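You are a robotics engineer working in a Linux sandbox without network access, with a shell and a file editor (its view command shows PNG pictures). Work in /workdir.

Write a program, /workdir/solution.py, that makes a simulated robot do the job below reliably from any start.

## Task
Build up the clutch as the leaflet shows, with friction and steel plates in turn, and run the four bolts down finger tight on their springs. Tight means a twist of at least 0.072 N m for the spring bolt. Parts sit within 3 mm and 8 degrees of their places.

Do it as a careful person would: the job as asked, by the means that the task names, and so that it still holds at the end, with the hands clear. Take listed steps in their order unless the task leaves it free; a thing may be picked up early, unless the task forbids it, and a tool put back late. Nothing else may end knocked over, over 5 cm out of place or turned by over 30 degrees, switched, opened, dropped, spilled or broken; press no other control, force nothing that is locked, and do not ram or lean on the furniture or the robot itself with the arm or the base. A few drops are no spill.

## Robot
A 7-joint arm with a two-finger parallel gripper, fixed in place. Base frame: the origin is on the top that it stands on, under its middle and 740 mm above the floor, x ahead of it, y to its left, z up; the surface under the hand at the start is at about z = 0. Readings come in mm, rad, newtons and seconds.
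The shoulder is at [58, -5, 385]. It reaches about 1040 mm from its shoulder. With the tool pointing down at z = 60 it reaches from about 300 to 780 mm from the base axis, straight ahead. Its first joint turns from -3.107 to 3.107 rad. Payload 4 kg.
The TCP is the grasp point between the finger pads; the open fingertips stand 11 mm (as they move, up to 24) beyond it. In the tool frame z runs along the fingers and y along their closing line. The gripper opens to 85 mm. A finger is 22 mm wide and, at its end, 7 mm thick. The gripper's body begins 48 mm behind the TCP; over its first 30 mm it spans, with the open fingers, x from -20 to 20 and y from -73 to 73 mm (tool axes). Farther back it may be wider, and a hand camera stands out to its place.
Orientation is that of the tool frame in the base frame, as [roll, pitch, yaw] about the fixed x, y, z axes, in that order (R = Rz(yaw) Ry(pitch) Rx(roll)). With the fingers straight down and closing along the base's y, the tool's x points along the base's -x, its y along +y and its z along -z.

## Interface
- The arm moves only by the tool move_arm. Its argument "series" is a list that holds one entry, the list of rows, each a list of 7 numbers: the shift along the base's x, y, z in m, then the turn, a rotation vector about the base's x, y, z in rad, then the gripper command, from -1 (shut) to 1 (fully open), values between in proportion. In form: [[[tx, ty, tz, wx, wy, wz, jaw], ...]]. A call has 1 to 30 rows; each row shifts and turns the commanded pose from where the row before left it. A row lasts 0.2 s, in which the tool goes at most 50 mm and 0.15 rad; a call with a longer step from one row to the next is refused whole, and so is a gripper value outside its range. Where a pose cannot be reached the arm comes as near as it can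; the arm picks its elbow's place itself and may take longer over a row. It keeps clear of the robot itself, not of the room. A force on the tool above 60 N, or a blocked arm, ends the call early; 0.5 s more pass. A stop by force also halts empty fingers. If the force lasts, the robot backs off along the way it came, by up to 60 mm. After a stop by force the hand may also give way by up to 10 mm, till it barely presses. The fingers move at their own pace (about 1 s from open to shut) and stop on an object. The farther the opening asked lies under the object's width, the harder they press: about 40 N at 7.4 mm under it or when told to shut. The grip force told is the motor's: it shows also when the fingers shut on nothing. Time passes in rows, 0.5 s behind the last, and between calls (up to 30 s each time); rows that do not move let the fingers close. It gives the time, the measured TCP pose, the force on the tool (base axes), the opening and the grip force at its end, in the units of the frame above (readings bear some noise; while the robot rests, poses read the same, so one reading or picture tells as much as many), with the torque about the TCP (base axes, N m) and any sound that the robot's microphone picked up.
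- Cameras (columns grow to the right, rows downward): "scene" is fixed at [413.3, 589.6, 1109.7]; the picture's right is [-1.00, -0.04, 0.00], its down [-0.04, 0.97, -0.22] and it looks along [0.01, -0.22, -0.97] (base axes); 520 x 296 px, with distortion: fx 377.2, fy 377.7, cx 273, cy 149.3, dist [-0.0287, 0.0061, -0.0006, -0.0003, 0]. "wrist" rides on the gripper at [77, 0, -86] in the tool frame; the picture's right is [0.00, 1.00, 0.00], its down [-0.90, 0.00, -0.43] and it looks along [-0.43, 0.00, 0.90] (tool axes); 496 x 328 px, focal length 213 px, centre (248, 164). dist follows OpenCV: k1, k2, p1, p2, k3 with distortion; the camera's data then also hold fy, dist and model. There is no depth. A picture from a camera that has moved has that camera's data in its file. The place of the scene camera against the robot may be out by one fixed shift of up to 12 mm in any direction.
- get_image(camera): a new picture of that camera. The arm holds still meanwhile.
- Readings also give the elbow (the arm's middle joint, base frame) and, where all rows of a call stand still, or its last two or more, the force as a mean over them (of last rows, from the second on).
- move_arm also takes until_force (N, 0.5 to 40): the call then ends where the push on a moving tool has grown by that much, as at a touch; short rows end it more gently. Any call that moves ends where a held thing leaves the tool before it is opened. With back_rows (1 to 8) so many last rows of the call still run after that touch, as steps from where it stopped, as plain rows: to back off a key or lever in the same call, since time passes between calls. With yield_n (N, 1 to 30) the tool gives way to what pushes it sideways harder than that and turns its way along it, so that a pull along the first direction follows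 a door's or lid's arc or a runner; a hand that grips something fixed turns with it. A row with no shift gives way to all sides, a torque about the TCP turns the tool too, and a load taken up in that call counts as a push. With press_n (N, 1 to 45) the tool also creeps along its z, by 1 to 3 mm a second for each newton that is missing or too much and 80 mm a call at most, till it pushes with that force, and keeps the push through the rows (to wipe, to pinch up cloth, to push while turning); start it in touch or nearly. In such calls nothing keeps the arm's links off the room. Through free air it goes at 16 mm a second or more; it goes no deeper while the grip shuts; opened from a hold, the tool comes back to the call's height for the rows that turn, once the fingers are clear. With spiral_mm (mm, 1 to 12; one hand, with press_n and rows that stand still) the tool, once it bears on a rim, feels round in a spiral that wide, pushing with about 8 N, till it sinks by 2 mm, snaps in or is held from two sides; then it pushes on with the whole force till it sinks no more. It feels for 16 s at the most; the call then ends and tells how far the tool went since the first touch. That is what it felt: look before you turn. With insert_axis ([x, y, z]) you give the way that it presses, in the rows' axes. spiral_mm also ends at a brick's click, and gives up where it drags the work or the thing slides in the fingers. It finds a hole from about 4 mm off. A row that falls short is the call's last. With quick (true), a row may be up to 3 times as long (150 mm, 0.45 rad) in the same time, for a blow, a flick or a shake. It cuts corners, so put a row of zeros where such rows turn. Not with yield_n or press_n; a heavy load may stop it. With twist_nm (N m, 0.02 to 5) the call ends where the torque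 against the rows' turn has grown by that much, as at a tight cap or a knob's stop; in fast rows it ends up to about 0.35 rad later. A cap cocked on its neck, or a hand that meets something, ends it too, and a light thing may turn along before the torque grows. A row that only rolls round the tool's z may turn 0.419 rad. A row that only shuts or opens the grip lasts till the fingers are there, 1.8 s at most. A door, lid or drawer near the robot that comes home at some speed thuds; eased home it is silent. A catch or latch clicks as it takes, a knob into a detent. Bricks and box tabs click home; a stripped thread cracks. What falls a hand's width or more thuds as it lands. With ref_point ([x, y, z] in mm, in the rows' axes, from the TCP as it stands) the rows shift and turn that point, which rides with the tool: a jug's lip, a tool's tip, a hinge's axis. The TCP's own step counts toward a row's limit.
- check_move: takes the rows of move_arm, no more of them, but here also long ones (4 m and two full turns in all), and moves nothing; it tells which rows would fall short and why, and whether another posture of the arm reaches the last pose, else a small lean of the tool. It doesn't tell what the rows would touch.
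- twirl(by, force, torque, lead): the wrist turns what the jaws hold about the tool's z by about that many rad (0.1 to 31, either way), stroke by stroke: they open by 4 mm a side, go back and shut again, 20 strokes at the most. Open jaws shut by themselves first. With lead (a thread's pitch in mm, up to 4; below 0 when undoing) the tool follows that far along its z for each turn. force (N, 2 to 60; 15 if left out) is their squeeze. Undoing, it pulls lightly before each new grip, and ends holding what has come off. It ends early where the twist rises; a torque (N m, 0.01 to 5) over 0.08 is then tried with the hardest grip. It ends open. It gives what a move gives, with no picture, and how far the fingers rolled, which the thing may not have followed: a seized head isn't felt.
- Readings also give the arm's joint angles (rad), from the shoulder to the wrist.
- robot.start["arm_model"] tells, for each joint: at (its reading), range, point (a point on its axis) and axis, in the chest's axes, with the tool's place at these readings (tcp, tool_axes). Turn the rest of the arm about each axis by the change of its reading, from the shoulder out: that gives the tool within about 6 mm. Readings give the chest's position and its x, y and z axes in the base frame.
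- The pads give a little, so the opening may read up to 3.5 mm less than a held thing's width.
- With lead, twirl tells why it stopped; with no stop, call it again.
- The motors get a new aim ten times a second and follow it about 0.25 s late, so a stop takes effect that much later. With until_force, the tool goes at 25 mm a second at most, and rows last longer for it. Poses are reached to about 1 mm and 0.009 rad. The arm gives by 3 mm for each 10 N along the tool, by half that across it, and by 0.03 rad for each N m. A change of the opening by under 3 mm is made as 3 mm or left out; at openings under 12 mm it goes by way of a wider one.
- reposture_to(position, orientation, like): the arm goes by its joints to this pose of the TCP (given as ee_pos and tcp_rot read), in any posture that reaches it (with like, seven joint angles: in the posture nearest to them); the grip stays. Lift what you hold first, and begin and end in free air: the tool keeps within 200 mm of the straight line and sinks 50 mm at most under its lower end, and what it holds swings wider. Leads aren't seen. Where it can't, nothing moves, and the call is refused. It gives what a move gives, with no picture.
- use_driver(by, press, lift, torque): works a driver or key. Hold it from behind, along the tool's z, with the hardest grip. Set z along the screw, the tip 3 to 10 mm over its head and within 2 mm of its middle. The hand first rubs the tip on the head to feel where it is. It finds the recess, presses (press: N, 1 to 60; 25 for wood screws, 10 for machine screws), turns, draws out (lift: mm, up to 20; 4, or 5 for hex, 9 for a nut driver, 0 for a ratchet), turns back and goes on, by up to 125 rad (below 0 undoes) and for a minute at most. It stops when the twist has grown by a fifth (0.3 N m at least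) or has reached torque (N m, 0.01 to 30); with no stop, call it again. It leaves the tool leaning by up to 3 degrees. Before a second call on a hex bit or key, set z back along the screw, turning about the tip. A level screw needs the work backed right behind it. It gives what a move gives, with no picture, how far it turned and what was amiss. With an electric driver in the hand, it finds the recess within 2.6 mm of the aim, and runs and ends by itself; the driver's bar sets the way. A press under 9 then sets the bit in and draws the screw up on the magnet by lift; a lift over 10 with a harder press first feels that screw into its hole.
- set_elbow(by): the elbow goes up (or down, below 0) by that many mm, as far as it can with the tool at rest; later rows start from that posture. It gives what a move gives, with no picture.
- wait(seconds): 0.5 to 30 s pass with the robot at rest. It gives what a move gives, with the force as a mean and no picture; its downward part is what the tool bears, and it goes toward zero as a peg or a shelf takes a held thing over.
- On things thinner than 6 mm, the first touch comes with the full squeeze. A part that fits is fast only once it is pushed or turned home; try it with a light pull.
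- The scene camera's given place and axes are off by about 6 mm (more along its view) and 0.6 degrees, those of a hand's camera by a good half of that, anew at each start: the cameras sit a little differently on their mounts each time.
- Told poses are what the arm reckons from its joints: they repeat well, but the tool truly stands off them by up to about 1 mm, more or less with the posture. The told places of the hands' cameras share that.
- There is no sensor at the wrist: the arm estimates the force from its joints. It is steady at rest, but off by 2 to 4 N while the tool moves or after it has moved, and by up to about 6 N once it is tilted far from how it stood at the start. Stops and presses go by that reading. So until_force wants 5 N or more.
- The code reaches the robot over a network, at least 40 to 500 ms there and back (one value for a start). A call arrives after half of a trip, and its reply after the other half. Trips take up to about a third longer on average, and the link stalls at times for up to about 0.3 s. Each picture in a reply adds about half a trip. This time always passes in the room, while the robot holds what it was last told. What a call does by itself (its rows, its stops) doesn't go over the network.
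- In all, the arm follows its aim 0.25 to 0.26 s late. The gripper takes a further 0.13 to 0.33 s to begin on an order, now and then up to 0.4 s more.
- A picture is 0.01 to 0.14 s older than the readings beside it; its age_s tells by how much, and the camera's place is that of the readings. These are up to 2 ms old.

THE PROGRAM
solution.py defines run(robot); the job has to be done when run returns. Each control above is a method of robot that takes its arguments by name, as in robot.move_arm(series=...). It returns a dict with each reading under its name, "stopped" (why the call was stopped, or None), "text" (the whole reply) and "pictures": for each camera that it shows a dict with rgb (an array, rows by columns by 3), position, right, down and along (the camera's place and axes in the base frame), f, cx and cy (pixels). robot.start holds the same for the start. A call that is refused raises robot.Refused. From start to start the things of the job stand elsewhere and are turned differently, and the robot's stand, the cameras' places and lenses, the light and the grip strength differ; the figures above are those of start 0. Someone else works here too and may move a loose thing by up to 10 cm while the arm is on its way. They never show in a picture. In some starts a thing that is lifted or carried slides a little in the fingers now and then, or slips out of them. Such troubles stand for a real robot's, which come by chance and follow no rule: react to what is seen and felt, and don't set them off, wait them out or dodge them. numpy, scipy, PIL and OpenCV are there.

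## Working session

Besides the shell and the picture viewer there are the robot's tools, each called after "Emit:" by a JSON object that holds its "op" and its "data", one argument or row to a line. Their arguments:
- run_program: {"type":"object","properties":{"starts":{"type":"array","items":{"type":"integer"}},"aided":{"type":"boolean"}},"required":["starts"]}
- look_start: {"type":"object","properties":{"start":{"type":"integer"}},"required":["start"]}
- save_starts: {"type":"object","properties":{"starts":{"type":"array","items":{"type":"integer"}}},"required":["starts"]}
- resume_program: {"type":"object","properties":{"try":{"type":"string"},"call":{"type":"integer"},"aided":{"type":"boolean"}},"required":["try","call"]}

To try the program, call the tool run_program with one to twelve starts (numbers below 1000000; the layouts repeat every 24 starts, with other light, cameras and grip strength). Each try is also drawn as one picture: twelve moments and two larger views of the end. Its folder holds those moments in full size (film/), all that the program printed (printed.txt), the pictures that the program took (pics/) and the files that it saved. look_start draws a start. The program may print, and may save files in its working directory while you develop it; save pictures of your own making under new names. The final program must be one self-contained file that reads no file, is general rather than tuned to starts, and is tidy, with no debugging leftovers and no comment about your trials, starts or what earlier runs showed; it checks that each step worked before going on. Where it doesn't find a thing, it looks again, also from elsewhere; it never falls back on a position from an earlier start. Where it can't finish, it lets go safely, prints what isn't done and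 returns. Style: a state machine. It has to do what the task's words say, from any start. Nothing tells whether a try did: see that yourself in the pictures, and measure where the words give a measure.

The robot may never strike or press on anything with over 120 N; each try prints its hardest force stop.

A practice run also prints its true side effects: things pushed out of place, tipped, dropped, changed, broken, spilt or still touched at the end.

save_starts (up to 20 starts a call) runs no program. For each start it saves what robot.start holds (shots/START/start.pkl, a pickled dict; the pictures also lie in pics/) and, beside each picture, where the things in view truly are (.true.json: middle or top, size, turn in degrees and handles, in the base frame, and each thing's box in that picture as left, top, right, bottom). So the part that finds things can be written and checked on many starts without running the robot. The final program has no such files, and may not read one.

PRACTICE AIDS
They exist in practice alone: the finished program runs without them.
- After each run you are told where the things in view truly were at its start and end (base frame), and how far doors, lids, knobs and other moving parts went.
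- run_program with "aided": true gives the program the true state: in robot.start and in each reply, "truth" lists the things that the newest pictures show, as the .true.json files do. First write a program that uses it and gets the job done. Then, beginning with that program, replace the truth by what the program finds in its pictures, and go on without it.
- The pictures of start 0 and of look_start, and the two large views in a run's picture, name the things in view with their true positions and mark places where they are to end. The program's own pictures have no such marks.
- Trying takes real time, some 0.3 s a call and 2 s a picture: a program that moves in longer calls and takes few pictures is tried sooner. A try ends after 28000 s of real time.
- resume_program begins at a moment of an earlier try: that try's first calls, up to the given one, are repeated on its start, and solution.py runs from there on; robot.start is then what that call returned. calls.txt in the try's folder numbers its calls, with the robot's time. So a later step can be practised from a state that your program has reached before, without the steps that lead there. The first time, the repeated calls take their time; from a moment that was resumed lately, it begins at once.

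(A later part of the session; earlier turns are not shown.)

```bash
cd /workdir && cat src/a_base.py src/b_arm.py
```

```text
"""Builds up the clutch: seven plates, pressure plate, bearing, pin, springs and bolts.

The hand camera is calibrated on the clutch basket, every part is found by fitting its known
shape to pictures, and a state machine takes each part through find, pick, fit and check.
Lengths are in mm and angles in rad, in the robot's base frame unless said otherwise.
"""
import contextlib
import functools
import itertools
from dataclasses import dataclass, field, replace

import cv2
import numpy as np
from scipy import linalg, ndimage, optimize
from scipy.spatial.transform import Rotation

PI = np.pi
UP = np.array([0.0, 0.0, 1.0])


class Trouble(Exception):
    """A step did not work; the state machine recovers and tries again."""


class NoWay(Trouble):
    """The arm cannot get there."""


class Dropped(Trouble):
    """The held part has left the fingers."""


# ---------------------------------------------------------------------------------------------
# Geometry
# ---------------------------------------------------------------------------------------------

def vec(*values):
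    return np.array(values, float)


def unit(v):
    return v / (np.linalg.norm(v, axis=-1, keepdims=True) + 1e-12)


def wrap(angle, period=2 * PI):
    return (angle + period / 2) % period - period / 2


def heading(angle):
    return np.stack([np.cos(angle), np.sin(angle), np.zeros_like(angle, float)], -1)


def bearing_of(v):
    return np.arctan2(v[..., 1], v[..., 0])


def flat_distance(a, b):
    return np.linalg.norm((np.asarray(a)[..., :2] - np.asarray(b)[..., :2]), axis=-1)


def rot(rotvec):
    return Rotation.from_rotvec(rotvec).as_matrix()


def rotvec_of(matrix):
    return Rotation.from_matrix(matrix).as_rotvec()


def rot_z(angle):
    c, s = np.cos(angle), np.sin(angle)
    return np.array([[c, -s, 0], [s, c, 0], [0, 0, 1.0]])


def rot_y(angle):
    c, s = np.cos(angle), np.sin(angle)
    return np.array([[c, 0, s], [0, 1.0, 0], [-s, 0, c]])


def swing(a, b):
    """The shortest rotation that takes direction a to direction b."""
    axis = np.cross(a, b)
    if np.linalg.norm(axis) < 1e-9:
        return np.eye(3) if a @ b > 0 else rot(PI * unit(np.cross(a, [0.6, 0.8, 0.1])))
    return rot(unit(axis) * np.arctan2(np.linalg.norm(axis), a @ b))


def angle_between(a, b):
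    """The angle of the rotation that takes one orientation to the other."""
    return float(np.arccos(np.clip((np.sum(a * b) - 1) / 2, -1, 1)))


def tool_down(yaw):
    """Fingers straight down, with the hand camera looking toward the bearing yaw."""
    return rot_z(yaw) @ np.diag([-1.0, 1.0, -1.0])


@dataclass
class Pose:
    p: np.ndarray
    R: np.ndarray = field(default_factory=lambda: np.eye(3))

    def __call__(self, points):
        return np.asarray(points, float) @ self.R.T + self.p

    def __matmul__(self, other):
        return Pose(self(other.p), self.R @ other.R)

    def local(self, points):
        return (np.asarray(points, float) - self.p) @ self.R

    def shifted(self, by):
        return Pose(self.p + by, self.R)

    def nudged(self, by):
        """Shifted by the first three numbers and turned in place by the last three."""
        return Pose(self.p + by[:3], rot(by[3:6]) @ self.R)

    def offset_from(self, other):
        return np.r_[self.p - other.p, rotvec_of(self.R @ other.R.T)]

    def turned(self, angle):
        """Turned about its own z."""
        return Pose(self.p, self.R @ rot_z(angle))

    @property
    def inverse(self):
        return Pose(-self.R.T @ self.p, self.R.T)

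    @property
    def axis(self):
        return self.R[:, 2]

    @property
    def tilt(self):
        return float(np.arccos(np.clip(self.R[2, 2], -1, 1)))

    @property
    def yaw(self):
        return float(np.arctan2(self.R[1, 0] - self.R[0, 1], self.R[0, 0] + self.R[1, 1]))


def level(x, y, z=0.0, yaw=0.0):
    return Pose(vec(x, y, z), rot_z(yaw))


@dataclass
class Box:
    pose: Pose
    half: tuple

    def distance(self, points):
        d = np.abs(self.pose.local(points)) - self.half
        return np.linalg.norm(np.maximum(d, 0), axis=-1) + np.minimum(d.max(-1), 0)

    def pieces(self):
        return [self.pose(np.array(list(itertools.product((-1, 1), repeat=3))) * self.half)]


@dataclass
class Tube:
    """A cylinder about its pose's z, from low to high, hollow if it has a bore."""
    pose: Pose
    radius: float
    low: float
    high: float
    bore: float = -1e3

    def distance(self, points):
        q = self.pose.local(points)
        r = np.hypot(q[..., 0], q[..., 1])
        a = np.maximum(r - self.radius, self.bore - r)
        b = np.maximum(q[..., 2] - self.high, self.low - q[..., 2])
        return np.hypot(np.maximum(a, 0), np.maximum(b, 0)) + np.minimum(np.maximum(a, b), 0)

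    def pieces(self):
        """The corner points of convex pieces that make it up."""
        turn = heading(np.arange(25) * PI / 12)
        rings = self.pose([r * turn + z * UP for r in (self.radius, max(self.bore, 0))
                           for z in (self.low, self.high)])
        if self.bore < 0:
            return [rings[:2, :24].reshape(-1, 3)]
        return [rings[:, k:k + 2].reshape(-1, 3) for k in range(24)]


@dataclass
class Shrunk:
    solid: object
    by: float

    def distance(self, points):
        return self.solid.distance(points) + self.by


class Clutter:
    """Low things of no known shape: the marked cells of a level grid, up to a height."""

    def __init__(self, corner, cell, marked, height):
        self.corner, self.cell, self.height = corner, cell, height
        self.gap = cell * (ndimage.distance_transform_edt(~marked) - 0.5 if marked.any()
                           else np.full(marked.shape, 1e3))

    def distance(self, points):
        cells = np.moveaxis((points[..., 1::-1] - self.corner[1::-1]) / self.cell, -1, 0)
        aside = ndimage.map_coordinates(self.gap, cells, order=1, cval=1e3)
        above = points[..., 2] - self.height
        return np.where(above > 0, np.hypot(np.maximum(aside, 0), above), aside)


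def clearance(solids, points, radii=0.0, table=True):
    """The least gap between balls and the solids, taken over the points' last axis."""
    gap = points[..., 2] if table else np.full(points.shape[:-1], 1e3)
    for solid in solids:
        gap = np.minimum(gap, solid.distance(points))
    return (gap - radii).min(-1)


# ---------------------------------------------------------------------------------------------
# The arm and its hand
# ---------------------------------------------------------------------------------------------

SHOULDER = vec(60, 0, 385)
UPPER_ARM, FOREARM, WRIST = 420.8, 314.3, 309.5
JOINT_LOW = vec(-2.9, -2.1, -2.9, 0.28, -2.75, -1.88, -2.8)
JOINT_HIGH = vec(2.9, 2.1, 2.9, 2.42, 2.75, 1.88, 2.8)
STEP_MM, STEP_RAD = 1.0, np.radians(0.5)          # the arm takes its orders in these steps
STAND = [Box(level(15, 47, 82), (108, 176, 22)), Tube(level(15, 0), 112, 0, 70),
         Tube(level(60, 0), 50, 0, 300), Tube(level(-55, 172), 28, 0, 1200)]
BODY_BALLS = np.array(
    [(0, 0, -72, 33), (0, 0, -105, 42), (0, 0, -140, 44), (0, 0, -180, 44), (0, 0, -225, 46),
     (0, 0, -270, 48), (0, 0, -310, 54), (79, 0, -102, 23), (52, 0, -122, 18),
     (-42, 0, -95, 20), (-42, 0, -120, 20), (52, -28, -152, 28), (52, 28, -152, 28)], float)


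def finger_reach(opening):
    """How far the fingertips stand beyond the TCP."""
    return float(np.interp(opening, [12, 25, 42, 64, 85], [24.2, 23.9, 22.1, 17.8, 11.0]))


@functools.lru_cache(maxsize=64)
def finger_points(opening):
    """Points on the skin of both fingers, in the tool frame."""
    tip = finger_reach(opening)
    return np.array([(x, side * (opening / 2 + y * np.interp(back, [9, 12, 38], [7, 10.5, 14])), tip - back)
                     for back in (0, 3, 6, 9, 12, 16, 20, 26, 32, 38) for x in np.linspace(-11, 11, 7)
                     for y in (0, 0.5, 1) for side in (-1, 1)])


def hand_balls(opening):
    """Balls (x, y, z, radius) that cover the hand behind the finger pads."""
    root, half = finger_reach(opening) - 38, opening / 2
    links = [(x, side * y, z, 10) for x in (-8, 8) for side in (-1, 1) for y, z in
             ((half + 9, root - 4), (half + 21, root - 2), (half / 2 + 12, root - 22),
              (half / 2 + 34, root - 18), (half / 2 + 43, -50), (half / 3 + 30, -62))]
    return np.vstack([links, BODY_BALLS])


def posture(pose, swivel=0.0):
    """Both sets of joint angles that reach a pose with the elbow swung aside by swivel."""
    line = pose.p - WRIST * pose.axis - SHOULDER
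    span = np.linalg.norm(line)
    if not 200 < span < UPPER_ARM + FOREARM - 1:
        return []
    along = line / span
    above = unit(UP - along * along[2])
    side = vec(along[1], -along[0], 0) / np.hypot(along[0], along[1])
    foot = (span ** 2 + UPPER_ARM ** 2 - FOREARM ** 2) / (2 * span)
    elbow = foot * along + np.sqrt(UPPER_ARM ** 2 - foot ** 2) * (
        np.cos(swivel) * above + np.sin(swivel) * side)
    q1, q2 = np.arctan2(elbow[1], elbow[0]), np.arccos(elbow[2] / UPPER_ARM)
    frame = rot_z(q1) @ rot_y(q2)
    fore = (line - elbow) @ frame / FOREARM
    q3, q4 = -np.arctan2(fore[1], fore[0]), np.arccos(np.clip(fore[2], -1, 1))
    m = (frame @ rot_z(-q3) @ rot_y(q4)).T @ pose.R
    q5, q6 = -np.arctan2(m[1, 2], m[0, 2]), np.arccos(np.clip(m[2, 2], -1, 1))
    q7 = PI - np.arctan2(m[2, 1], -m[2, 0])
    return [wrap(vec(q1, q2, q3, q4, q5, q6, q7)),
            wrap(vec(q1, q2, q3, q4, q5 + PI, -q6, q7 + PI))]


def postures(pose):
    """Usable joint angles for a pose, each with a cost for how awkward it is, best first."""
    found = []
    for swivel in (0.0, -0.35, 0.35, -0.7, 0.7):
        for q in posture(pose, swivel):
            room = np.minimum(q - JOINT_LOW, JOINT_HIGH - q)
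            if room.min() > 0:
                cost = (abs(swivel) + 0.1 * abs(q[4]) + 2 * max(0, 0.25 - abs(q[5]))
                        + 1.5 * np.maximum(0, vec(0.2, 0.2, 0.2, 0.12, 0.6, 0.2, 0.6) - room).sum())
                found.append((cost, q))
    return sorted(found, key=lambda item: item[0])


class Arm:
    """Moves the hand, keeps the latest readings and plans paths round known solids."""

    def __init__(self, robot, solids):
        self.robot, self.solids = robot, solids
        self.reading = robot.start
        self.jaw = min(1.0, self.opening / 42.5 - 1)
        self.load = None                     # balls that cover the held part, in the tool frame
        model = robot.start["arm_model"]
        chest = Pose(vec(*robot.start["chest position"]), np.array(robot.start["chest axes"]).T)
        self.rest = vec(*model["at"])
        self.pivots = chest(model["point"])
        self.axes = unit(np.array(model["axis"]) @ chest.R.T)
        self.rest_pose = self.pose

    @property
    def pose(self):
        return Pose(vec(*self.reading["ee_pos"]),
                    Rotation.from_euler("xyz", self.reading["tcp_rot"]).as_matrix())

    @property
    def joints(self):
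        return vec(*self.reading["joint angles"])

    @property
    def opening(self):
        return float(self.reading["grip_width"])

    @property
    def force(self):
        return vec(*self.reading["contact_force"])

    @property
    def stopped(self):
        return self.reading["stopped"] or ""

    def call(self, control, **arguments):
        try:
            self.reading = getattr(self.robot, control)(**arguments)
        except self.robot.Refused as refusal:
            raise NoWay(f"{control} was refused: {refusal}") from refusal
        if "held thing left" in self.stopped:
            self.reading = {**self.reading, "stopped": None}
            if self.load is not None:
                self.load = None
                raise Dropped("the part slipped out of the fingers")
        return self.reading

    # -- planning

    def forward(self, joints):
        """TCP places, tool axes, elbows and wrists for rows of joint angles."""
        R, t, marks = np.eye(3), np.zeros(3), []
        for k, (pivot, axis) in enumerate(zip(self.pivots, self.axes)):
            marks.append(R @ pivot + t)
            R = R @ rot(np.outer(joints[:, k] - self.rest[k], axis))
            t = marks[-1] - R @ pivot
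        return R @ self.rest_pose.p + t, R @ self.rest_pose.R, marks[3], marks[5]

    def refine(self, q, pose):
        """Moves joint angles of the ideal arm onto the real one's for the same pose."""
        for _ in range(4):
            p, R, _, _ = self.forward(np.vstack([q, q + 1e-4 * np.eye(7)]))
            miss = np.hstack([p - pose.p, 300 * rotvec_of(R @ pose.R.T)])
            slope = (miss[1:] - miss[0]).T / 1e-4
            q = q - slope.T @ np.linalg.solve(slope @ slope.T + 100 * np.eye(6), miss[0])
        return q

    def link_gap(self, joints, solids):
        _, _, elbow, wrist = self.forward(np.atleast_2d(joints))
        share = np.linspace(0, 1, 8)[:, None, None]
        balls = np.concatenate([elbow + share[:6] * (SHOULDER - elbow),
                                elbow + share * (wrist - elbow)])
        return clearance(solids, balls.reshape(-1, 3), 52.0)

    def hand_gaps(self, p, R, solids, opening=None):
        """The gaps between the hand with its load and the solids, at rows of tool poses."""
        opening = self.opening if opening is None else opening
        tip, half = finger_reach(opening), opening / 2
        balls = [hand_balls(opening),
                 [(0, side * (half + 4), tip - back, 13) for side in (-1, 1) for back in (9, 25)]]
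        balls = np.vstack(balls + ([] if self.load is None else [self.load]))
        return clearance(solids, p[:, None] + np.einsum("nij,kj->nki", R, balls[:, :3]), balls[:, 3])

    def way_is_clear(self, marks, solids):
        """Whether straight ways through joint angles keep a gap, which may shrink toward the ends."""
        path = np.vstack([np.linspace(a, b, 3 + int(np.abs(b - a).max() / 0.03))
                          for a, b in zip(marks, marks[1:])])
        p, R, _, _ = self.forward(path)
        gaps = self.hand_gaps(p, R, solids)
        needed = np.full(len(path), 24.0)
        for end in (0, -1):
            least = min(gaps[end] - 3, gaps[end] / 2 + 1)
            least = np.minimum(least + 0.5 * np.linalg.norm(p - p[end], axis=1), max(least, 3))
            needed = np.minimum(needed, least + 0.15 * flat_distance(p, p[end]))
        links = min(18, self.link_gap(path[[0, -1]], solids) - 3)
        return (gaps > needed).all() and self.link_gap(path, solids) > links

    def choose(self, pose, solids, near):
        """The cost and joint angles of the best posture for a pose, or None."""
        ranked = sorted(((cost + 0.12 * np.abs(q - near).max(), q) for cost, q in postures(pose)),
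                        key=lambda item: item[0])
        return next(((cost, q) for cost, q in ranked if self.link_gap(q, solids) > 12), None)

    def raised(self, pose, height, solids, near):
        """Joint angles for a pose above the given one, drawn in or out to be in reach."""
        outward = unit((pose.p - SHOULDER) * [1, 1, 0])
        for shift in (0, -50, 50, -100, 100, -180):
            via = pose.shifted(UP * max(0, height - pose.p[2]) + shift * outward)
            for q in sorted((q for _, q in postures(via)), key=lambda q: np.abs(q - near).sum()):
                if self.link_gap(q, solids) > 12:
                    return self.refine(q, via)
        return None

    def routes(self, pose, goal, solids):
        """Lists of joint angles that lead to a pose, the lower and more direct ones first."""
        yield [goal]
        for height in (110, 150, 200, 260, 340, 420):
            first = self.raised(self.pose, height, solids, self.joints)
            last = self.raised(pose, height, solids, goal)
            if first is not None and last is not None:
                yield from ([last, goal], [first, goal], [first, last, goal])
                middle = (first + last) / 2
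                p, R, _, _ = self.forward(middle[None])
                between = self.raised(Pose(p[0], R[0]), height, solids, middle)
                if between is not None:
                    yield [first, between, last, goal]

    # -- moving

    def travel(self, pose):
        """Goes to a pose in free air by the joints, clear of all that is known."""
        solids = self.solids()
        best = self.choose(pose, solids, self.joints)
        if best is None:
            raise NoWay("a pose is out of reach")
        goal = self.refine(best[1], pose)
        for route in self.routes(pose, goal, solids):
            marks = [self.joints] + route
            if self.way_is_clear(marks, solids) and all(
                    self.follow(a, b, pose if b is goal else None) for a, b in zip(marks, marks[1:])):
                return
        raise NoWay("no clear way to a pose")

    def follow(self, start, end, pose):
        """Runs the joints from start to end, in pieces that keep the tool near a straight line.

        Tells whether the arm could do that.
        """
        p, R, _, _ = self.forward(np.linspace(start, end, 9))
        chord, middle = np.linspace(p[0], p[-1], 9), (start + end) / 2
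        if (np.linalg.norm(p - chord, axis=1).max() > 150
                or p[:, 2].min() < min(p[0, 2], p[-1, 2]) - 35):
            return self.follow(start, middle, None) and self.follow(middle, end, pose)
        if np.abs(self.joints - start).max() > 0.25:
            return self.trace(start, end, pose)
        goal = pose or Pose(p[-1], R[-1])
        try:
            self.call("reposture_to", position=goal.p.tolist(), like=end.tolist(),
                      orientation=Rotation.from_matrix(goal.R).as_euler("xyz").tolist())
        except NoWay:
            return self.trace(start, end, pose)
        if self.stopped or np.linalg.norm(self.pose.p - goal.p) > 15:
            raise Trouble(f"the arm did not arrive: {self.stopped}")
        return True

    def trace(self, start, end, pose):
        """Takes the tool by rows along the way that it would go with the joints; tells if it could."""
        p, R, _, _ = self.forward(np.linspace(start, end, 300))
        rows, last = [], self.pose
        for k, via in enumerate(map(Pose, p, R)):
            step = via.offset_from(last)
            if np.linalg.norm(step[:3]) > 36 or np.linalg.norm(step[3:]) > 0.11 or k == len(p) - 1:
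                rows, last = rows + [[*(step[:3] / 1000), *step[3:], self.jaw]], via
        for first in range(0, len(rows), 30):
            if self.robot.check_move(series=[rows[first:first + 30]]).get("would fall short"):
                return False
            self.call("move_arm", series=[rows[first:first + 30]])
            if self.stopped:
                raise Trouble(f"a move was stopped: {self.stopped}")
        if np.linalg.norm(self.pose.p - last.p) > 15:
            return False
        self.line(pose or last)
        return True

    def rows_to(self, pose, pace):
        """Rows of whole steps along the straight line to a pose, pace mm each at most."""
        shift, turn = pose.p - self.pose.p, rotvec_of(pose.R @ self.pose.R.T)
        count = int(np.ceil(max(1, np.linalg.norm(shift) / pace, np.linalg.norm(turn) / 0.13)))
        steps = np.r_[[STEP_MM] * 3, [STEP_RAD] * 3]
        marks = np.round(np.outer(np.arange(count + 1) / count, np.r_[shift, turn]) / steps) * steps
        return [[*(row[:3] / 1000), *row[3:], self.jaw] for row in np.diff(marks, axis=0)]

    def line(self, pose, pace=35.0, touch=None):
        """Goes straight to a pose. With touch it stops at that force and tells if it did."""
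        extra = {} if touch is None else {"until_force": touch}
        for _ in range(3):
            rows = self.rows_to(pose, pace)
            self.call("move_arm", series=[rows[:30]], **extra)
            if self.stopped and touch is None:
                raise Trouble(f"a move was stopped: {self.stopped}")
            if self.stopped or np.linalg.norm(self.pose.p - pose.p) < 8:
                return bool(self.stopped)
        raise Trouble("a move fell short")

    def settle(self, pose, pace=35.0):
        """Goes straight to a pose and trims the last step off the error."""
        for _ in range(3):
            self.call("move_arm", series=[self.rows_to(pose, pace) + self.still(1)])
            if self.stopped:
                raise Trouble(f"a move was stopped: {self.stopped}")
            if (np.abs(self.pose.p - pose.p).max() < 0.7 * STEP_MM
                    and np.abs(rotvec_of(pose.R @ self.pose.R.T)).max() < 0.8 * STEP_RAD):
                return
        if np.linalg.norm(self.pose.p - pose.p) > 4:
            raise Trouble("a move fell short")

    def lower(self, pose, force):
        """Goes down to a pose, or till a touch is felt twice at one height; returns how far short."""
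        short = np.inf
        while self.line(pose, 5, touch=force):
            before, short = short, self.pose.p[2] - pose.p[2]
            if short < 1.5 or before - short < 1.5:
                break
        return self.pose.p[2] - pose.p[2]

    def lift(self, height):
        self.line(self.pose.shifted(UP * height))

    def still(self, count):
        return [[0, 0, 0, 0, 0, 0, self.jaw]] * count

    def set_jaws(self, opening):
        self.jaw = float(np.clip(opening / 42.5 - 1, -1, 1))
        self.call("move_arm", series=[self.still(1)])

    def open_wide(self):
        """Opens the jaws fully, first rising as far as that needs."""
        if self.opening < 80:
            places = self.pose.p + np.outer(np.arange(0, 120, 10), UP)
            gaps = self.hand_gaps(places, np.array([self.pose.R] * len(places)), self.solids(), 85.0)
            if gaps[0] <= 0:
                self.line(Pose(places[(gaps > 0).argmax()], self.pose.R))
            self.set_jaws(85)
```

```bash
cd /workdir && cat src/c_vision.py src/d_shapes.py
```

```text
# ---------------------------------------------------------------------------------------------
# Pictures and the fitting of outlines
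# ---------------------------------------------------------------------------------------------

NO_SHIFT = Pose(np.zeros(3))
CAMERA_ON_TOOL = Pose(vec(77, 0, -86), np.array([[0, -0.902, -0.432], [1, 0, 0], [0, -0.432, 0.902]]))


def ramp(values, low, high):
    return np.clip((values - low) / (high - low), 0, 1).astype(np.float32)


def sample(image, uv):
    """Bilinear samples of an image; zero outside it."""
    flat = np.clip(uv.reshape(-1, 2), -1e4, 1e4).astype(np.float32)
    count = len(flat)
    flat = np.vstack([flat, np.zeros((512 - count % 512, 2), np.float32)]).reshape(-1, 512, 2)
    values = cv2.remap(image, flat, None, cv2.INTER_LINEAR)
    return values.reshape(-1, *image.shape[2:])[:count].reshape(uv.shape[:-1] + image.shape[2:])


class Picture:
    """A picture with its camera. Those of the hand camera know the tool's pose and opening."""

    def __init__(self, data, mount=NO_SHIFT, tool=None, opening=None, mat=None):
        self.rgb = np.asarray(data["rgb"], np.float32)
        u, _, vt = np.linalg.svd(np.stack([data["right"], data["down"], data["along"]], 1))
        self.told = Pose(vec(*data["position"]), u @ vt)
        self.camera = self.told @ mount
        self.focal = vec(data["f"], data.get("fy", data["f"]))
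        self.centre = vec(data["cx"], data["cy"])
        self.dist = vec(*data["dist"]) if data.get("dist") is not None else np.zeros(5)
        self.tool, self.opening = tool, opening
        self.smooth = cv2.GaussianBlur(self.rgb, (0, 0), 0.6)
        self.free = np.ones(self.rgb.shape[:2], np.float32)
        self.free[:2], self.free[-2:], self.free[:, :2], self.free[:, -2:] = 0, 0, 0, 0
        if tool is not None:
            self.mask_hand()
        self.set_mat(vec(100, 100, 100) if mat is None else mat)

    def set_mat(self, mat):
        """Colours are judged as log ratios to the colour of the bench mat."""
        tone = np.log((self.smooth + 6) / (mat + 6)).astype(np.float32)
        self.red = tone[..., 0] - tone[..., 1]
        self.yellow = tone[..., 1] - tone[..., 2]
        self.warm = tone[..., 0] - tone[..., 2]
        self.bright = tone[..., 1]

    def mask_hand(self):
        fingers, links = finger_points(self.opening), hand_balls(self.opening)[:-len(BODY_BALLS)]
        links = (links[:, None, :3] + 10 * np.vstack([np.eye(3), -np.eye(3)])).reshape(-1, 3)
        hand = np.zeros(self.free.shape, np.uint8)
        for points, side in itertools.product((fingers, links), (-1, 1)):
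            self.fill(hand, self.tool(points[side * points[:, 1] >= 0]))
        self.fill(hand, self.tool(list(itertools.product((-20, 20), (-40, 40), (-48, -60)))))
        self.free[cv2.dilate(hand, np.ones((3, 3))) > 0] = 0

    def fill(self, mask, points, value=1):
        """Paints the convex hull of some points into a mask."""
        uv = self.project(points)
        uv = np.round(16 * uv[np.abs(uv).max(1) < 5e3]).astype(np.int32)
        if len(uv) > 2:
            cv2.fillConvexPoly(mask, cv2.convexHull(uv), value, shift=4)

    def cover(self, solids, grow=0):
        """The pixels that the solids take up."""
        mask = np.zeros(self.free.shape, np.uint8)
        for solid in solids:
            for piece in solid.pieces():
                self.fill(mask, piece)
        return cv2.dilate(mask, np.ones((2 * grow + 1, 2 * grow + 1))) > 0

    def project(self, points):
        q = self.camera.local(points)
        xy = q[..., :2] / np.maximum(q[..., 2:], 1e-3)
        if self.dist.any():
            k1, k2, p1, p2, k3 = self.dist
            x, y = xy[..., 0], xy[..., 1]
            r2 = np.minimum(x * x + y * y, 2.5)
            gain = 1 + r2 * (k1 + r2 * (k2 + r2 * k3))
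            xy = np.stack([x * gain + 2 * p1 * x * y + p2 * (r2 + 2 * x * x),
                           y * gain + p1 * (r2 + 2 * y * y) + 2 * p2 * x * y], -1)
        return self.centre + self.focal * xy

    def rays(self, uv):
        """The directions in which pixels of an undistorted picture look."""
        xy = (uv - self.centre) / self.focal
        return unit(np.concatenate([xy, np.ones_like(xy[..., :1])], -1)) @ self.camera.R.T

    def at(self, image, points):
        return sample(image, self.project(points))

    def sees(self, points, solids=()):
        """Which points are in the picture and hidden by neither the hand nor the solids."""
        points = np.asarray(points, float)
        seen = self.at(self.free, points) > 0.99
        if solids:
            steps = np.r_[1.5:30:2.0, 30:130:5.0][:, None]
            way = points[..., None, :] + steps * unit(self.camera.p - points)[..., None, :]
            seen &= clearance(solids, way, table=False) > -0.3
        return seen

    def find_edges(self, points, tangents, reach):
        """For points of an outline: picture normals, the offsets of the nearest edges, validity."""
        uv = self.project(points)
        along = unit(self.project(points + 0.1 * tangents) - uv)
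        normal = np.stack([-along[:, 1], along[:, 0]], 1)
        offsets = np.arange(-reach - 0.5, reach + 0.51, 0.25)
        profile = sample(self.smooth, uv[:, None] + offsets[:, None] * normal[:, None])
        slope = np.linalg.norm(profile[:, 4:] - profile[:, :-4], axis=-1)
        offsets = offsets[2:-2]
        best = (slope * np.exp(-0.5 * (offsets / reach) ** 2)).argmax(1)
        peak = slope[np.arange(len(best)), best]
        near = np.abs(offsets - offsets[best][:, None]) <= 1
        weight = np.maximum(slope - 0.6 * peak[:, None], 0) * near
        offset = (weight * offsets).sum(1) / (weight.sum(1) + 1e-9)
        return normal, offset, (best > 0) & (best < len(offsets) - 1) & (peak > 6)

    def edge_strength(self, points, tangents):
        """How plainly an edge runs through each point along its tangent, from 0 to 1."""
        uv = self.project(points)
        along = 0.7 * unit(self.project(points + 0.1 * tangents) - uv)
        across = np.stack([-along[..., 1], along[..., 0]], -1)
        slopes = [np.linalg.norm(sample(self.smooth, uv + d) - sample(self.smooth, uv - d), axis=-1)
                  for d in (across, along)]
        slope = np.maximum(slopes[0] - slopes[1], 0)
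        return slope / (slope + 15) * (sample(self.free, uv) > 0.99)


class Grid:
    """A level square of cells onto which pictures are laid."""

    def __init__(self, centre, half, cell, height):
        self.cell = cell
        ticks = np.arange(-int(half / cell), int(half / cell) + 1) * cell
        x, y = np.meshgrid(centre[0] + ticks, centre[1] + ticks)
        self.points = np.stack([x, y, np.full_like(x, height)], -1)

    def mosaic(self, pictures, feature):
        """A feature of the pictures on the grid, nearer cameras counting more, and where seen."""
        total, weight = 0.0, 0.0
        for picture in pictures:
            uv = picture.project(self.points)
            span = np.linalg.norm(self.points - picture.camera.p, axis=-1)
            share = (sample(picture.free, uv) > 0.99) * (300 / span) ** 10
            total, weight = total + share * sample(feature(picture), uv), weight + share
        return (total / (weight + 1e-12)).astype(np.float32), weight > 0

    def matches(self, image, template, radius, yaws, count, apart):
        """The best places of a template as (score, level pose).

        The template maps x and y to a list of (region, weight); the score is the weighted sum of
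        the image's means over the regions.
        """
        ticks = np.arange(-int(radius / self.cell), int(radius / self.cell) + 1) * self.cell
        x, y = np.meshgrid(ticks, ticks)
        best, turn = np.full(image.shape, -9.0), np.zeros(image.shape)
        for yaw in yaws:
            c, s = np.cos(yaw), np.sin(yaw)
            kernel = sum(weight * region / region.sum()
                         for region, weight in template(c * x + s * y, c * y - s * x))
            score = cv2.filter2D(image, -1, kernel.astype(np.float32),
                                 borderType=cv2.BORDER_CONSTANT)
            turn[score > best] = yaw
            best = np.maximum(best, score)
        found = []
        for _ in range(count):
            k = np.unravel_index(best.argmax(), best.shape)
            found.append((float(best[k]), level(*self.points[k], turn[k])))
            best[flat_distance(self.points, self.points[k]) < apart] = -9
        return found


@dataclass
class Outline:
    """Edge points of a shape. Where the wall under an edge faces the camera, its foot counts."""
    points: np.ndarray
    tangents: np.ndarray
    walls: np.ndarray                        # outward normals times the wall's height

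    def __add__(self, other):
        return Outline(np.vstack([self.points, other.points]),
                       np.vstack([self.tangents, other.tangents]),
                       np.vstack([self.walls, other.walls]))

    def moved(self, pose):
        return Outline(pose(self.points), self.tangents @ pose.R.T, self.walls @ pose.R.T)

    def repeated(self, count):
        copies = [self.moved(level(0, 0, 0, 2 * PI * k / count)) for k in range(count)]
        return sum(copies[1:], copies[0])

    def seen_from(self, pose, eye):
        """The points and tangents in the base frame, and how far each can be trusted."""
        sight = unit(pose.local(eye) - self.points)
        facing = (self.walls * sight).sum(1)
        points = self.points - np.outer((facing > 0) * np.linalg.norm(self.walls, axis=1), UP)
        return pose(points), self.tangents @ pose.R.T, np.where(facing > 0.3, 0.4, 1.0)


def arc(radius, z, count, start=0.0, end=2 * PI, wall=0.0, centre=(0, 0)):
    """Edge points on a circle; wall is the height under it, below zero for a bore."""
    angles = start + (end - start) * (np.arange(count) + 0.5) / count
    return Outline(radius * heading(angles) + [*centre, z], heading(angles + PI / 2),
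                   wall * heading(angles))


def stroke(start, end, count, wall=0.0):
    """Edge points on a level line whose wall is on its right."""
    start, end = vec(*start), vec(*end)
    along = np.tile(unit(end - start), (count, 1))
    points = start + np.outer((np.arange(count) + 0.5) / count, end - start)
    return Outline(points, along, wall * np.cross(along, UP))


def rectangle(half_x, half_y, z, count, wall=0.0):
    sides = (stroke((half_x, -half_y, z), (half_x, half_y, z), count, wall)
             + stroke((half_x, half_y, z), (-half_x, half_y, z), count, wall))
    return sides.repeated(2)


def scan_outline(pictures, outline, poses, hiders=lambda pose: ()):
    """How well the pictures' edges bear out an outline at each of some poses near each other."""
    scores = np.zeros(len(poses))
    for picture in pictures:
        points, tangents, trust = outline.seen_from(poses[0], picture.camera.p)
        seen = picture.sees(points, hiders(poses[0]))
        points, tangents = poses[0].local(points[seen]), tangents[seen] @ poses[0].R
        p, R = np.array([pose.p for pose in poses]), np.array([pose.R.T for pose in poses])
        scores += picture.edge_strength(points @ R + p[:, None], tangents @ R) @ trust[seen]
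    return scores / (len(pictures) * len(outline.points))


def slide_outline(pictures, outline, pose, span, step, hiders=lambda pose: ()):
    """The level shift of a pose, by span at most, at which an outline fits the pictures best."""
    ticks = np.arange(-int(span / step), int(span / step) + 1) * step
    poses = [pose] + [pose.shifted((x, y, 0)) for x in ticks for y in ticks]
    return poses[scan_outline(pictures, outline, poses, hiders).argmax()]


def freedoms(spread, axes=np.eye(3)):
    """Columns for how far a pose may be off: three shifts and three turns along some axes."""
    return linalg.block_diag(axes, axes) * spread


def fit_outline(pictures, outline, pose, free, reaches, hiders=lambda pose: (), mount=None):
    """Moves an outline onto the edges in the pictures; returns its pose and the share that fits.

    With a mount, the hand camera's error is fitted too, and returned as a third value.
    """
    share, drift = 0.0, np.zeros(6)
    if mount is not None:
        spread = vec(5, 5, 8, 0.012, 0.012, 0.012)
        free = linalg.block_diag(free, freedoms(spread))
        drift = np.r_[drift, mount.offset_from(NO_SHIFT) / spread]
    for reach in reaches:
        rows, misses, weights, looked = [], [], [], 0
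        for picture in pictures:
            points, tangents, trust = outline.seen_from(pose, picture.camera.p)
            seen = picture.sees(points, hiders(pose))
            if seen.sum() < 3:
                continue
            looked += seen.sum()
            normal, offset, valid = picture.find_edges(points[seen], tangents[seen], reach)
            points, normal = points[seen][valid], normal[valid] * picture.focal
            q = picture.camera.local(points)
            pull = np.c_[normal, -(normal * q[:, :2]).sum(1) / q[:, 2]] / q[:, 2:]
            push = pull @ picture.camera.R.T
            columns = [push, np.cross(points - pose.p, push)]
            rows.append(np.hstack(columns + ([] if mount is None else [-pull, -np.cross(q, pull)])))
            misses.append(offset[valid])
            weights.append(trust[seen][valid])
        if not looked:
            break
        rows, misses, weights = np.vstack(rows) @ free, np.concatenate(misses), np.concatenate(weights)
        step = np.zeros(len(drift))
        for scale in (0.6 * reach, 0.4 * reach, 0.25 * reach, 0.25 * reach):
            w = weights / (1 + ((misses - rows @ step) / scale) ** 2) ** 2
            step = np.linalg.solve((rows.T * w) @ rows + np.eye(len(drift)),
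                                   (rows.T * w) @ misses - drift)
        pose, drift = pose.nudged(free @ step), drift + step
        share = float((np.abs(misses - rows @ step) < 0.7).sum() / looked)
        if mount is not None:
            mount = mount @ NO_SHIFT.nudged((free @ step)[6:])
            for picture in pictures:
                picture.camera = picture.told @ mount
    return (pose, share) if mount is None else (pose, share, mount)


class Patch:
    """The piece of a picture round a small part, with how much each pixel is of its colour."""
    FINE = 4

    def __init__(self, picture, place, size, colour, hiders=(), alike=()):
        """Pixels behind the hiders or on solids that are alike in colour do not count."""
        self.picture = picture
        depth = max(picture.camera.local(place)[2], 50.0)
        half = int(size * picture.focal[0] / depth * 1.25) + 3
        self.corner = np.round(picture.project(place)) - half
        uv = np.stack(np.meshgrid(*[np.arange(2 * half + 1)] * 2), -1) + self.corner
        self.share = sample(colour(picture), uv)
        self.weight = sample(picture.free * ~picture.cover(alike, 1), uv)
        if hiders:
            span = np.linalg.norm(place - picture.camera.p) - 10
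            seen = picture.sees(picture.camera.p + span * picture.rays(uv[::3, ::3]), hiders)
            self.weight *= cv2.resize(seen.astype(np.float32), self.share.shape)

    def draw(self, pieces, pose):
        fine = np.zeros(np.multiply(self.share.shape, self.FINE), np.uint8)
        for piece in pieces:
            uv = (self.picture.project(pose(piece)) - self.corner + 0.5) * self.FINE - 0.5
            uv -= 0.6 * unit(uv - uv.mean(0))           # filling takes in the border's pixels
            hull = cv2.convexHull(np.round(16 * np.clip(uv, -2e3, 2e3)).astype(np.int32))
            cv2.fillConvexPoly(fine, hull, 255, shift=4)
        image = cv2.resize(fine, self.share.shape, interpolation=cv2.INTER_AREA)
        return cv2.GaussianBlur(image.astype(np.float32) / 255, (0, 0), 0.7)

    def misses(self, pieces, pose):
        return ((self.share - self.draw(pieces, pose)) * self.weight).ravel()

    def overlap(self, pieces, pose):
        """How well the shape and the colour cover each other, from 0 to 1."""
        drawn = self.draw(pieces, pose)
        near = self.weight * (cv2.dilate(drawn, np.ones((13, 13))) > 0.3)
        both, either = np.minimum(drawn, self.share) * near, np.maximum(drawn, self.share) * near
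        return float(1.05 * both.sum() / (either.sum() + 0.05 * drawn.sum() + 1e-6))


def fit_silhouette(patches, pieces, pose, free, rounds=8):
    """Moves a shape onto its colour in the patches; returns its pose and the mean overlap."""
    sizes = np.linalg.norm(free * vec(1, 1, 1, 10, 10, 10)[:, None], axis=0)
    free, nudges = free[:, sizes > 0.05], 0.5 / sizes[sizes > 0.05]
    drift = np.zeros(len(nudges))

    def misses(at):
        return np.concatenate([patch.misses(pieces, at) for patch in patches])

    for _ in range(rounds):
        rows = np.stack([(misses(pose.nudged(-size * way)) - misses(pose.nudged(size * way))) / (2 * size)
                         for way, size in zip(free.T, nudges)], 1)
        step = np.linalg.solve(rows.T @ rows + np.eye(len(drift)), rows.T @ misses(pose) - drift)
        pose, drift = pose.nudged(free @ step), drift + step
        if np.abs(step / nudges).max() < 0.05:
            break
    return pose, float(np.mean([patch.overlap(pieces, pose) for patch in patches]))


# ---------------------------------------------------------------------------------------------
# The fixed things: basket, leaflet, spring block and plate rests
# ---------------------------------------------------------------------------------------------

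BASE_HALF, BASE_TOP = (78.0, 72.0), 7.0
FLANGE_TOP, HUB_TOP, RIM_TOP, POST_TOP = 41.8, 57.7, 67.0, 85.9
PLATE_PAIR, PLATE_SEAT, BEARING_SEAT, PIN_SEAT = 4.55, 58.2, 72.4, 67.3
SPRING_SEAT, SPRING_TOP, THREAD_START, BOLT_SEAT = 63.4, 90.3, 96.5, 90.0
POSTS = [vec(x * 19.85, y * 19.85, POST_TOP) for x, y in ((1, 1), (-1, -1), (-1, 1), (1, -1))]
POST_HOLES = arc(3.06, POST_TOP, 16, centre=POSTS[0][:2]).repeated(4)
BASE_OUTLINE = rectangle(*BASE_HALF, BASE_TOP, 24, wall=BASE_TOP)
RIM_OUTLINE = (arc(58.9, RIM_TOP, 5, 0.2, PI / 4 - 0.2)
               + arc(61.5, RIM_TOP, 5, 0.2, PI / 4 - 0.2)).repeated(8)
BASKET_OUTLINE = (POST_HOLES + BASE_OUTLINE + RIM_OUTLINE + arc(37.9, HUB_TOP, 40)
                  + arc(6.7, 52.3, 16))


def basket_hiders(pose):
    return [Tube(pose, 74, 9, 20), Tube(pose, 61, 0, RIM_TOP - 1, 59),
            Tube(pose, 41, 0, HUB_TOP - 1, 38.5)] + [
        Tube(pose @ level(*post[:2]), 5.5, 0, POST_TOP - 1) for post in POSTS]


def basket_template(x, y):
    inside = (np.abs(x) < BASE_HALF[0]) & (np.abs(y) < BASE_HALF[1])
    around = (np.abs(x) < BASE_HALF[0] + 15) & (np.abs(y) < BASE_HALF[1] + 15)
    r = np.hypot(x, y)
    return [(inside & (r > 77), 1.0), (around & ~inside, -1.5), (r < 50, -1.0)]


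def redness(picture):
    return ramp(picture.red, 0.7, 0.95)


def spot_baskets(picture):
    """Rough poses of what may be the basket on its red base, the likeliest first."""
    grid = Grid((100, 0), 800, 4.0, BASE_TOP)
    red, _ = grid.mosaic([picture], redness)
    found = grid.matches(red, basket_template, 130, np.radians(np.arange(0, 180, 6)), 6, 120)
    ranked = []
    for score, pose in found:
        around = pose(125 * heading(np.linspace(0, 2 * PI, 60)))
        on_mat = (picture.at(picture.warm, around) < -0.05).mean()
        if score > 0.08 and 250 < flat_distance(pose.p, SHOULDER) < 700:
            ranked.append((score * (0.2 + on_mat), level(*pose.p[:2], 0, pose.yaw)))
    return [pose for _, pose in sorted(ranked, key=lambda item: -item[0])]


def locate_basket(picture, near):
    """The basket's pose in a picture from above, or None."""
    grid = Grid(near, 220, 2.0, BASE_TOP)
    red, _ = grid.mosaic([picture], redness)
    score, rough = grid.matches(red, basket_template, 130, np.radians(np.arange(0, 180, 3)), 1, 1)[0]
    fits = [fit_outline([picture], BASE_OUTLINE, level(*rough.p[:2], 0, rough.yaw + turn),
                        freedoms((10, 10, 8, 0, 0, 0.1)), (4, 3, 2, 1.5), basket_hiders)
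            for turn in (0, PI / 2)]
    pose, share = max(fits, key=lambda fit: fit[1])
    if score < 0.15 or share < 0.45:
        return None
    pose, share = fit_outline([picture], BASKET_OUTLINE, pose, freedoms((5, 5, 8, 0.02, 0.02, 0.03)),
                              (2, 1.5), basket_hiders)
    return level(*pose.p[:2], 0, pose.yaw) if share > 0.52 else None


def calibrate(pictures, basket, mount):
    """The basket's pose, the share of its edges that fit, and the error of the camera's mount."""
    marks = BASKET_OUTLINE.points[::8]
    sightings = []
    for picture in pictures:
        picture.camera = picture.told @ mount
        pose = slide_outline([picture], BASKET_OUTLINE, basket, 24, 1.5, basket_hiders)
        pose, share = fit_outline([picture], BASKET_OUTLINE, pose, freedoms((9, 9, 9, 0.02, 0.02, 0.03)),
                                  (3, 2, 2, 1.5), basket_hiders)
        if share > 0.5:
            sightings.append((picture, picture.camera.local(pose(marks))))
    if len(sightings) < 3:
        return basket, 0.0, mount

    def unpack(x):
        return level(x[0], x[1], 0, x[2]), Pose(x[3:6], rot(x[6:]))

    def misses(x):
        pose, error = unpack(x)
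        return np.concatenate([x[3:6] / 5, x[6:] / 0.01] + [
            ((picture.told @ error).local(pose(marks)) - seen).ravel() * 0.2
            for picture, seen in sightings])

    first = np.r_[basket.p[:2], basket.yaw, mount.p, rotvec_of(mount.R)]
    basket, mount = unpack(optimize.least_squares(misses, first, loss="soft_l1", x_scale="jac").x)
    for picture in pictures:
        picture.camera = picture.told @ mount
    return fit_outline(pictures, BASKET_OUTLINE, basket, freedoms((9, 9, 0, 0, 0, 0.05)), (2, 1.5, 1.5),
                       basket_hiders, mount)


def mat_colour(picture, basket):
    """The colour of the bench mat: the middle of the bluer half of what lies round the basket."""
    points = Grid(basket.p, 260, 6.0, 0).points.reshape(-1, 3)
    colours = picture.at(picture.smooth, points[picture.sees(points)])
    blue = np.log((colours[:, 2] + 6) / (colours[:, 0] + 6))
    return np.median(colours[blue > np.median(blue)], axis=0)


LEAFLET_HALF, LEAFLET_LONG, LEAFLET_LEAN = 210.0, 305.0, np.radians(30)
LEAFLET_SLOPE = Pose(np.zeros(3), rot(vec(PI / 2 + LEAFLET_LEAN, 0, 0)))


def leaflet_solid(pose, margin=0.0):
    """The leaflet whose foot is along the pose's x and which leans back toward its -y."""
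    return Box(pose @ LEAFLET_SLOPE @ level(0, LEAFLET_LONG / 2, 60 - margin),
               (LEAFLET_HALF + margin, LEAFLET_LONG / 2 + margin / 4, 60))


def face_leaflet(pictures, basket):
    """The basket's pose turned so that the leaflet is on its -y side, or None if unclear."""
    x, y = np.meshgrid(np.linspace(-130, 130, 30), np.linspace(15, 130, 15))
    sheet = (level(0, -158) @ LEAFLET_SLOPE)(np.stack([x, y, 0 * x], -1).reshape(-1, 3))
    scores = []
    for quarter in range(4):
        points = basket.turned(quarter * PI / 2)(sheet)
        shares = []
        for picture in pictures:
            seen = points[picture.sees(points)]
            paper = ((picture.at(picture.bright, seen) > 0.35) & (picture.at(picture.warm, seen) > 0.25)
                     & (picture.at(picture.warm, seen) < 0.85))
            shares.append(paper.sum() / max(len(seen), 150))
        scores.append(np.mean(shares))
    best = int(np.argmax(scores))
    return basket.turned(best * PI / 2) if scores[best] > 0.15 else None


def locate_leaflet(pictures, basket):
    """The pose of the middle of the leaflet's foot, or None."""
    sheet = rectangle(LEAFLET_HALF, LEAFLET_LONG / 2, 0, 30).moved(
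        LEAFLET_SLOPE @ level(0, LEAFLET_LONG / 2))
    poses = [basket @ level(x, y, 2) for x in np.arange(-150, 151, 3) for y in range(-180, -139, 3)]
    poses.sort(key=lambda pose: flat_distance(pose.p, basket((0, -158, 0))))
    pose, share = fit_outline(pictures, sheet, poses[scan_outline(pictures, sheet, poses).argmax()],
                              freedoms((9, 9, 3, 0.03, 0.01, 0.08)), (5, 4, 3, 2, 1.5))
    return pose if share > 0.55 else None


BLOCK_HALF, BLOCK_TOP, RAIL_TOP = (108.0, 40.0), 20.0, 12.0
WIDE_HOLE = vec(92, 23, BLOCK_TOP)
BLOCK_HOLES = sum((arc(3.5, BLOCK_TOP, 10, centre=(x, 23)) for x in (-92, -46, 0, 46)),
                  arc(5, BLOCK_TOP, 14, centre=WIDE_HOLE[:2]))
BLOCK_OUTLINE = rectangle(*BLOCK_HALF, BLOCK_TOP, 20) + BLOCK_HOLES


def locate_block(pictures, near, half, hiders):
    """The pose of the wooden block that holds the springs, or None."""
    def template(x, y):
        beyond = np.maximum(np.abs(x) - BLOCK_HALF[0], np.abs(y) - BLOCK_HALF[1])
        return [(beyond < 0, 1.0), ((beyond > 4) & (beyond < 20), -1.0)]

    grid = Grid(near, half, 3.0, BLOCK_TOP)
    wood, _ = grid.mosaic(pictures, brownish)
    score, rough = grid.matches(wood, template, 145, np.radians(np.arange(0, 180, 3)), 1, 1)[0]
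    fits = []
    for pose in (level(*rough.p[:2], 0, rough.yaw + turn) for turn in (0, PI)):
        pose = slide_outline(pictures, BLOCK_OUTLINE, pose, 8, 2, lambda _: hiders)
        fits.append(fit_outline(pictures, BLOCK_OUTLINE, pose, freedoms((6, 6, 0, 0, 0, 0.06)), (4, 3, 2, 1.5),
                                lambda _: hiders))
    pose, share = max(fits, key=lambda fit: scan_outline(pictures, BLOCK_HOLES, [fit[0]])[0])
    return pose if score > 0.4 and share > 0.4 else None
```

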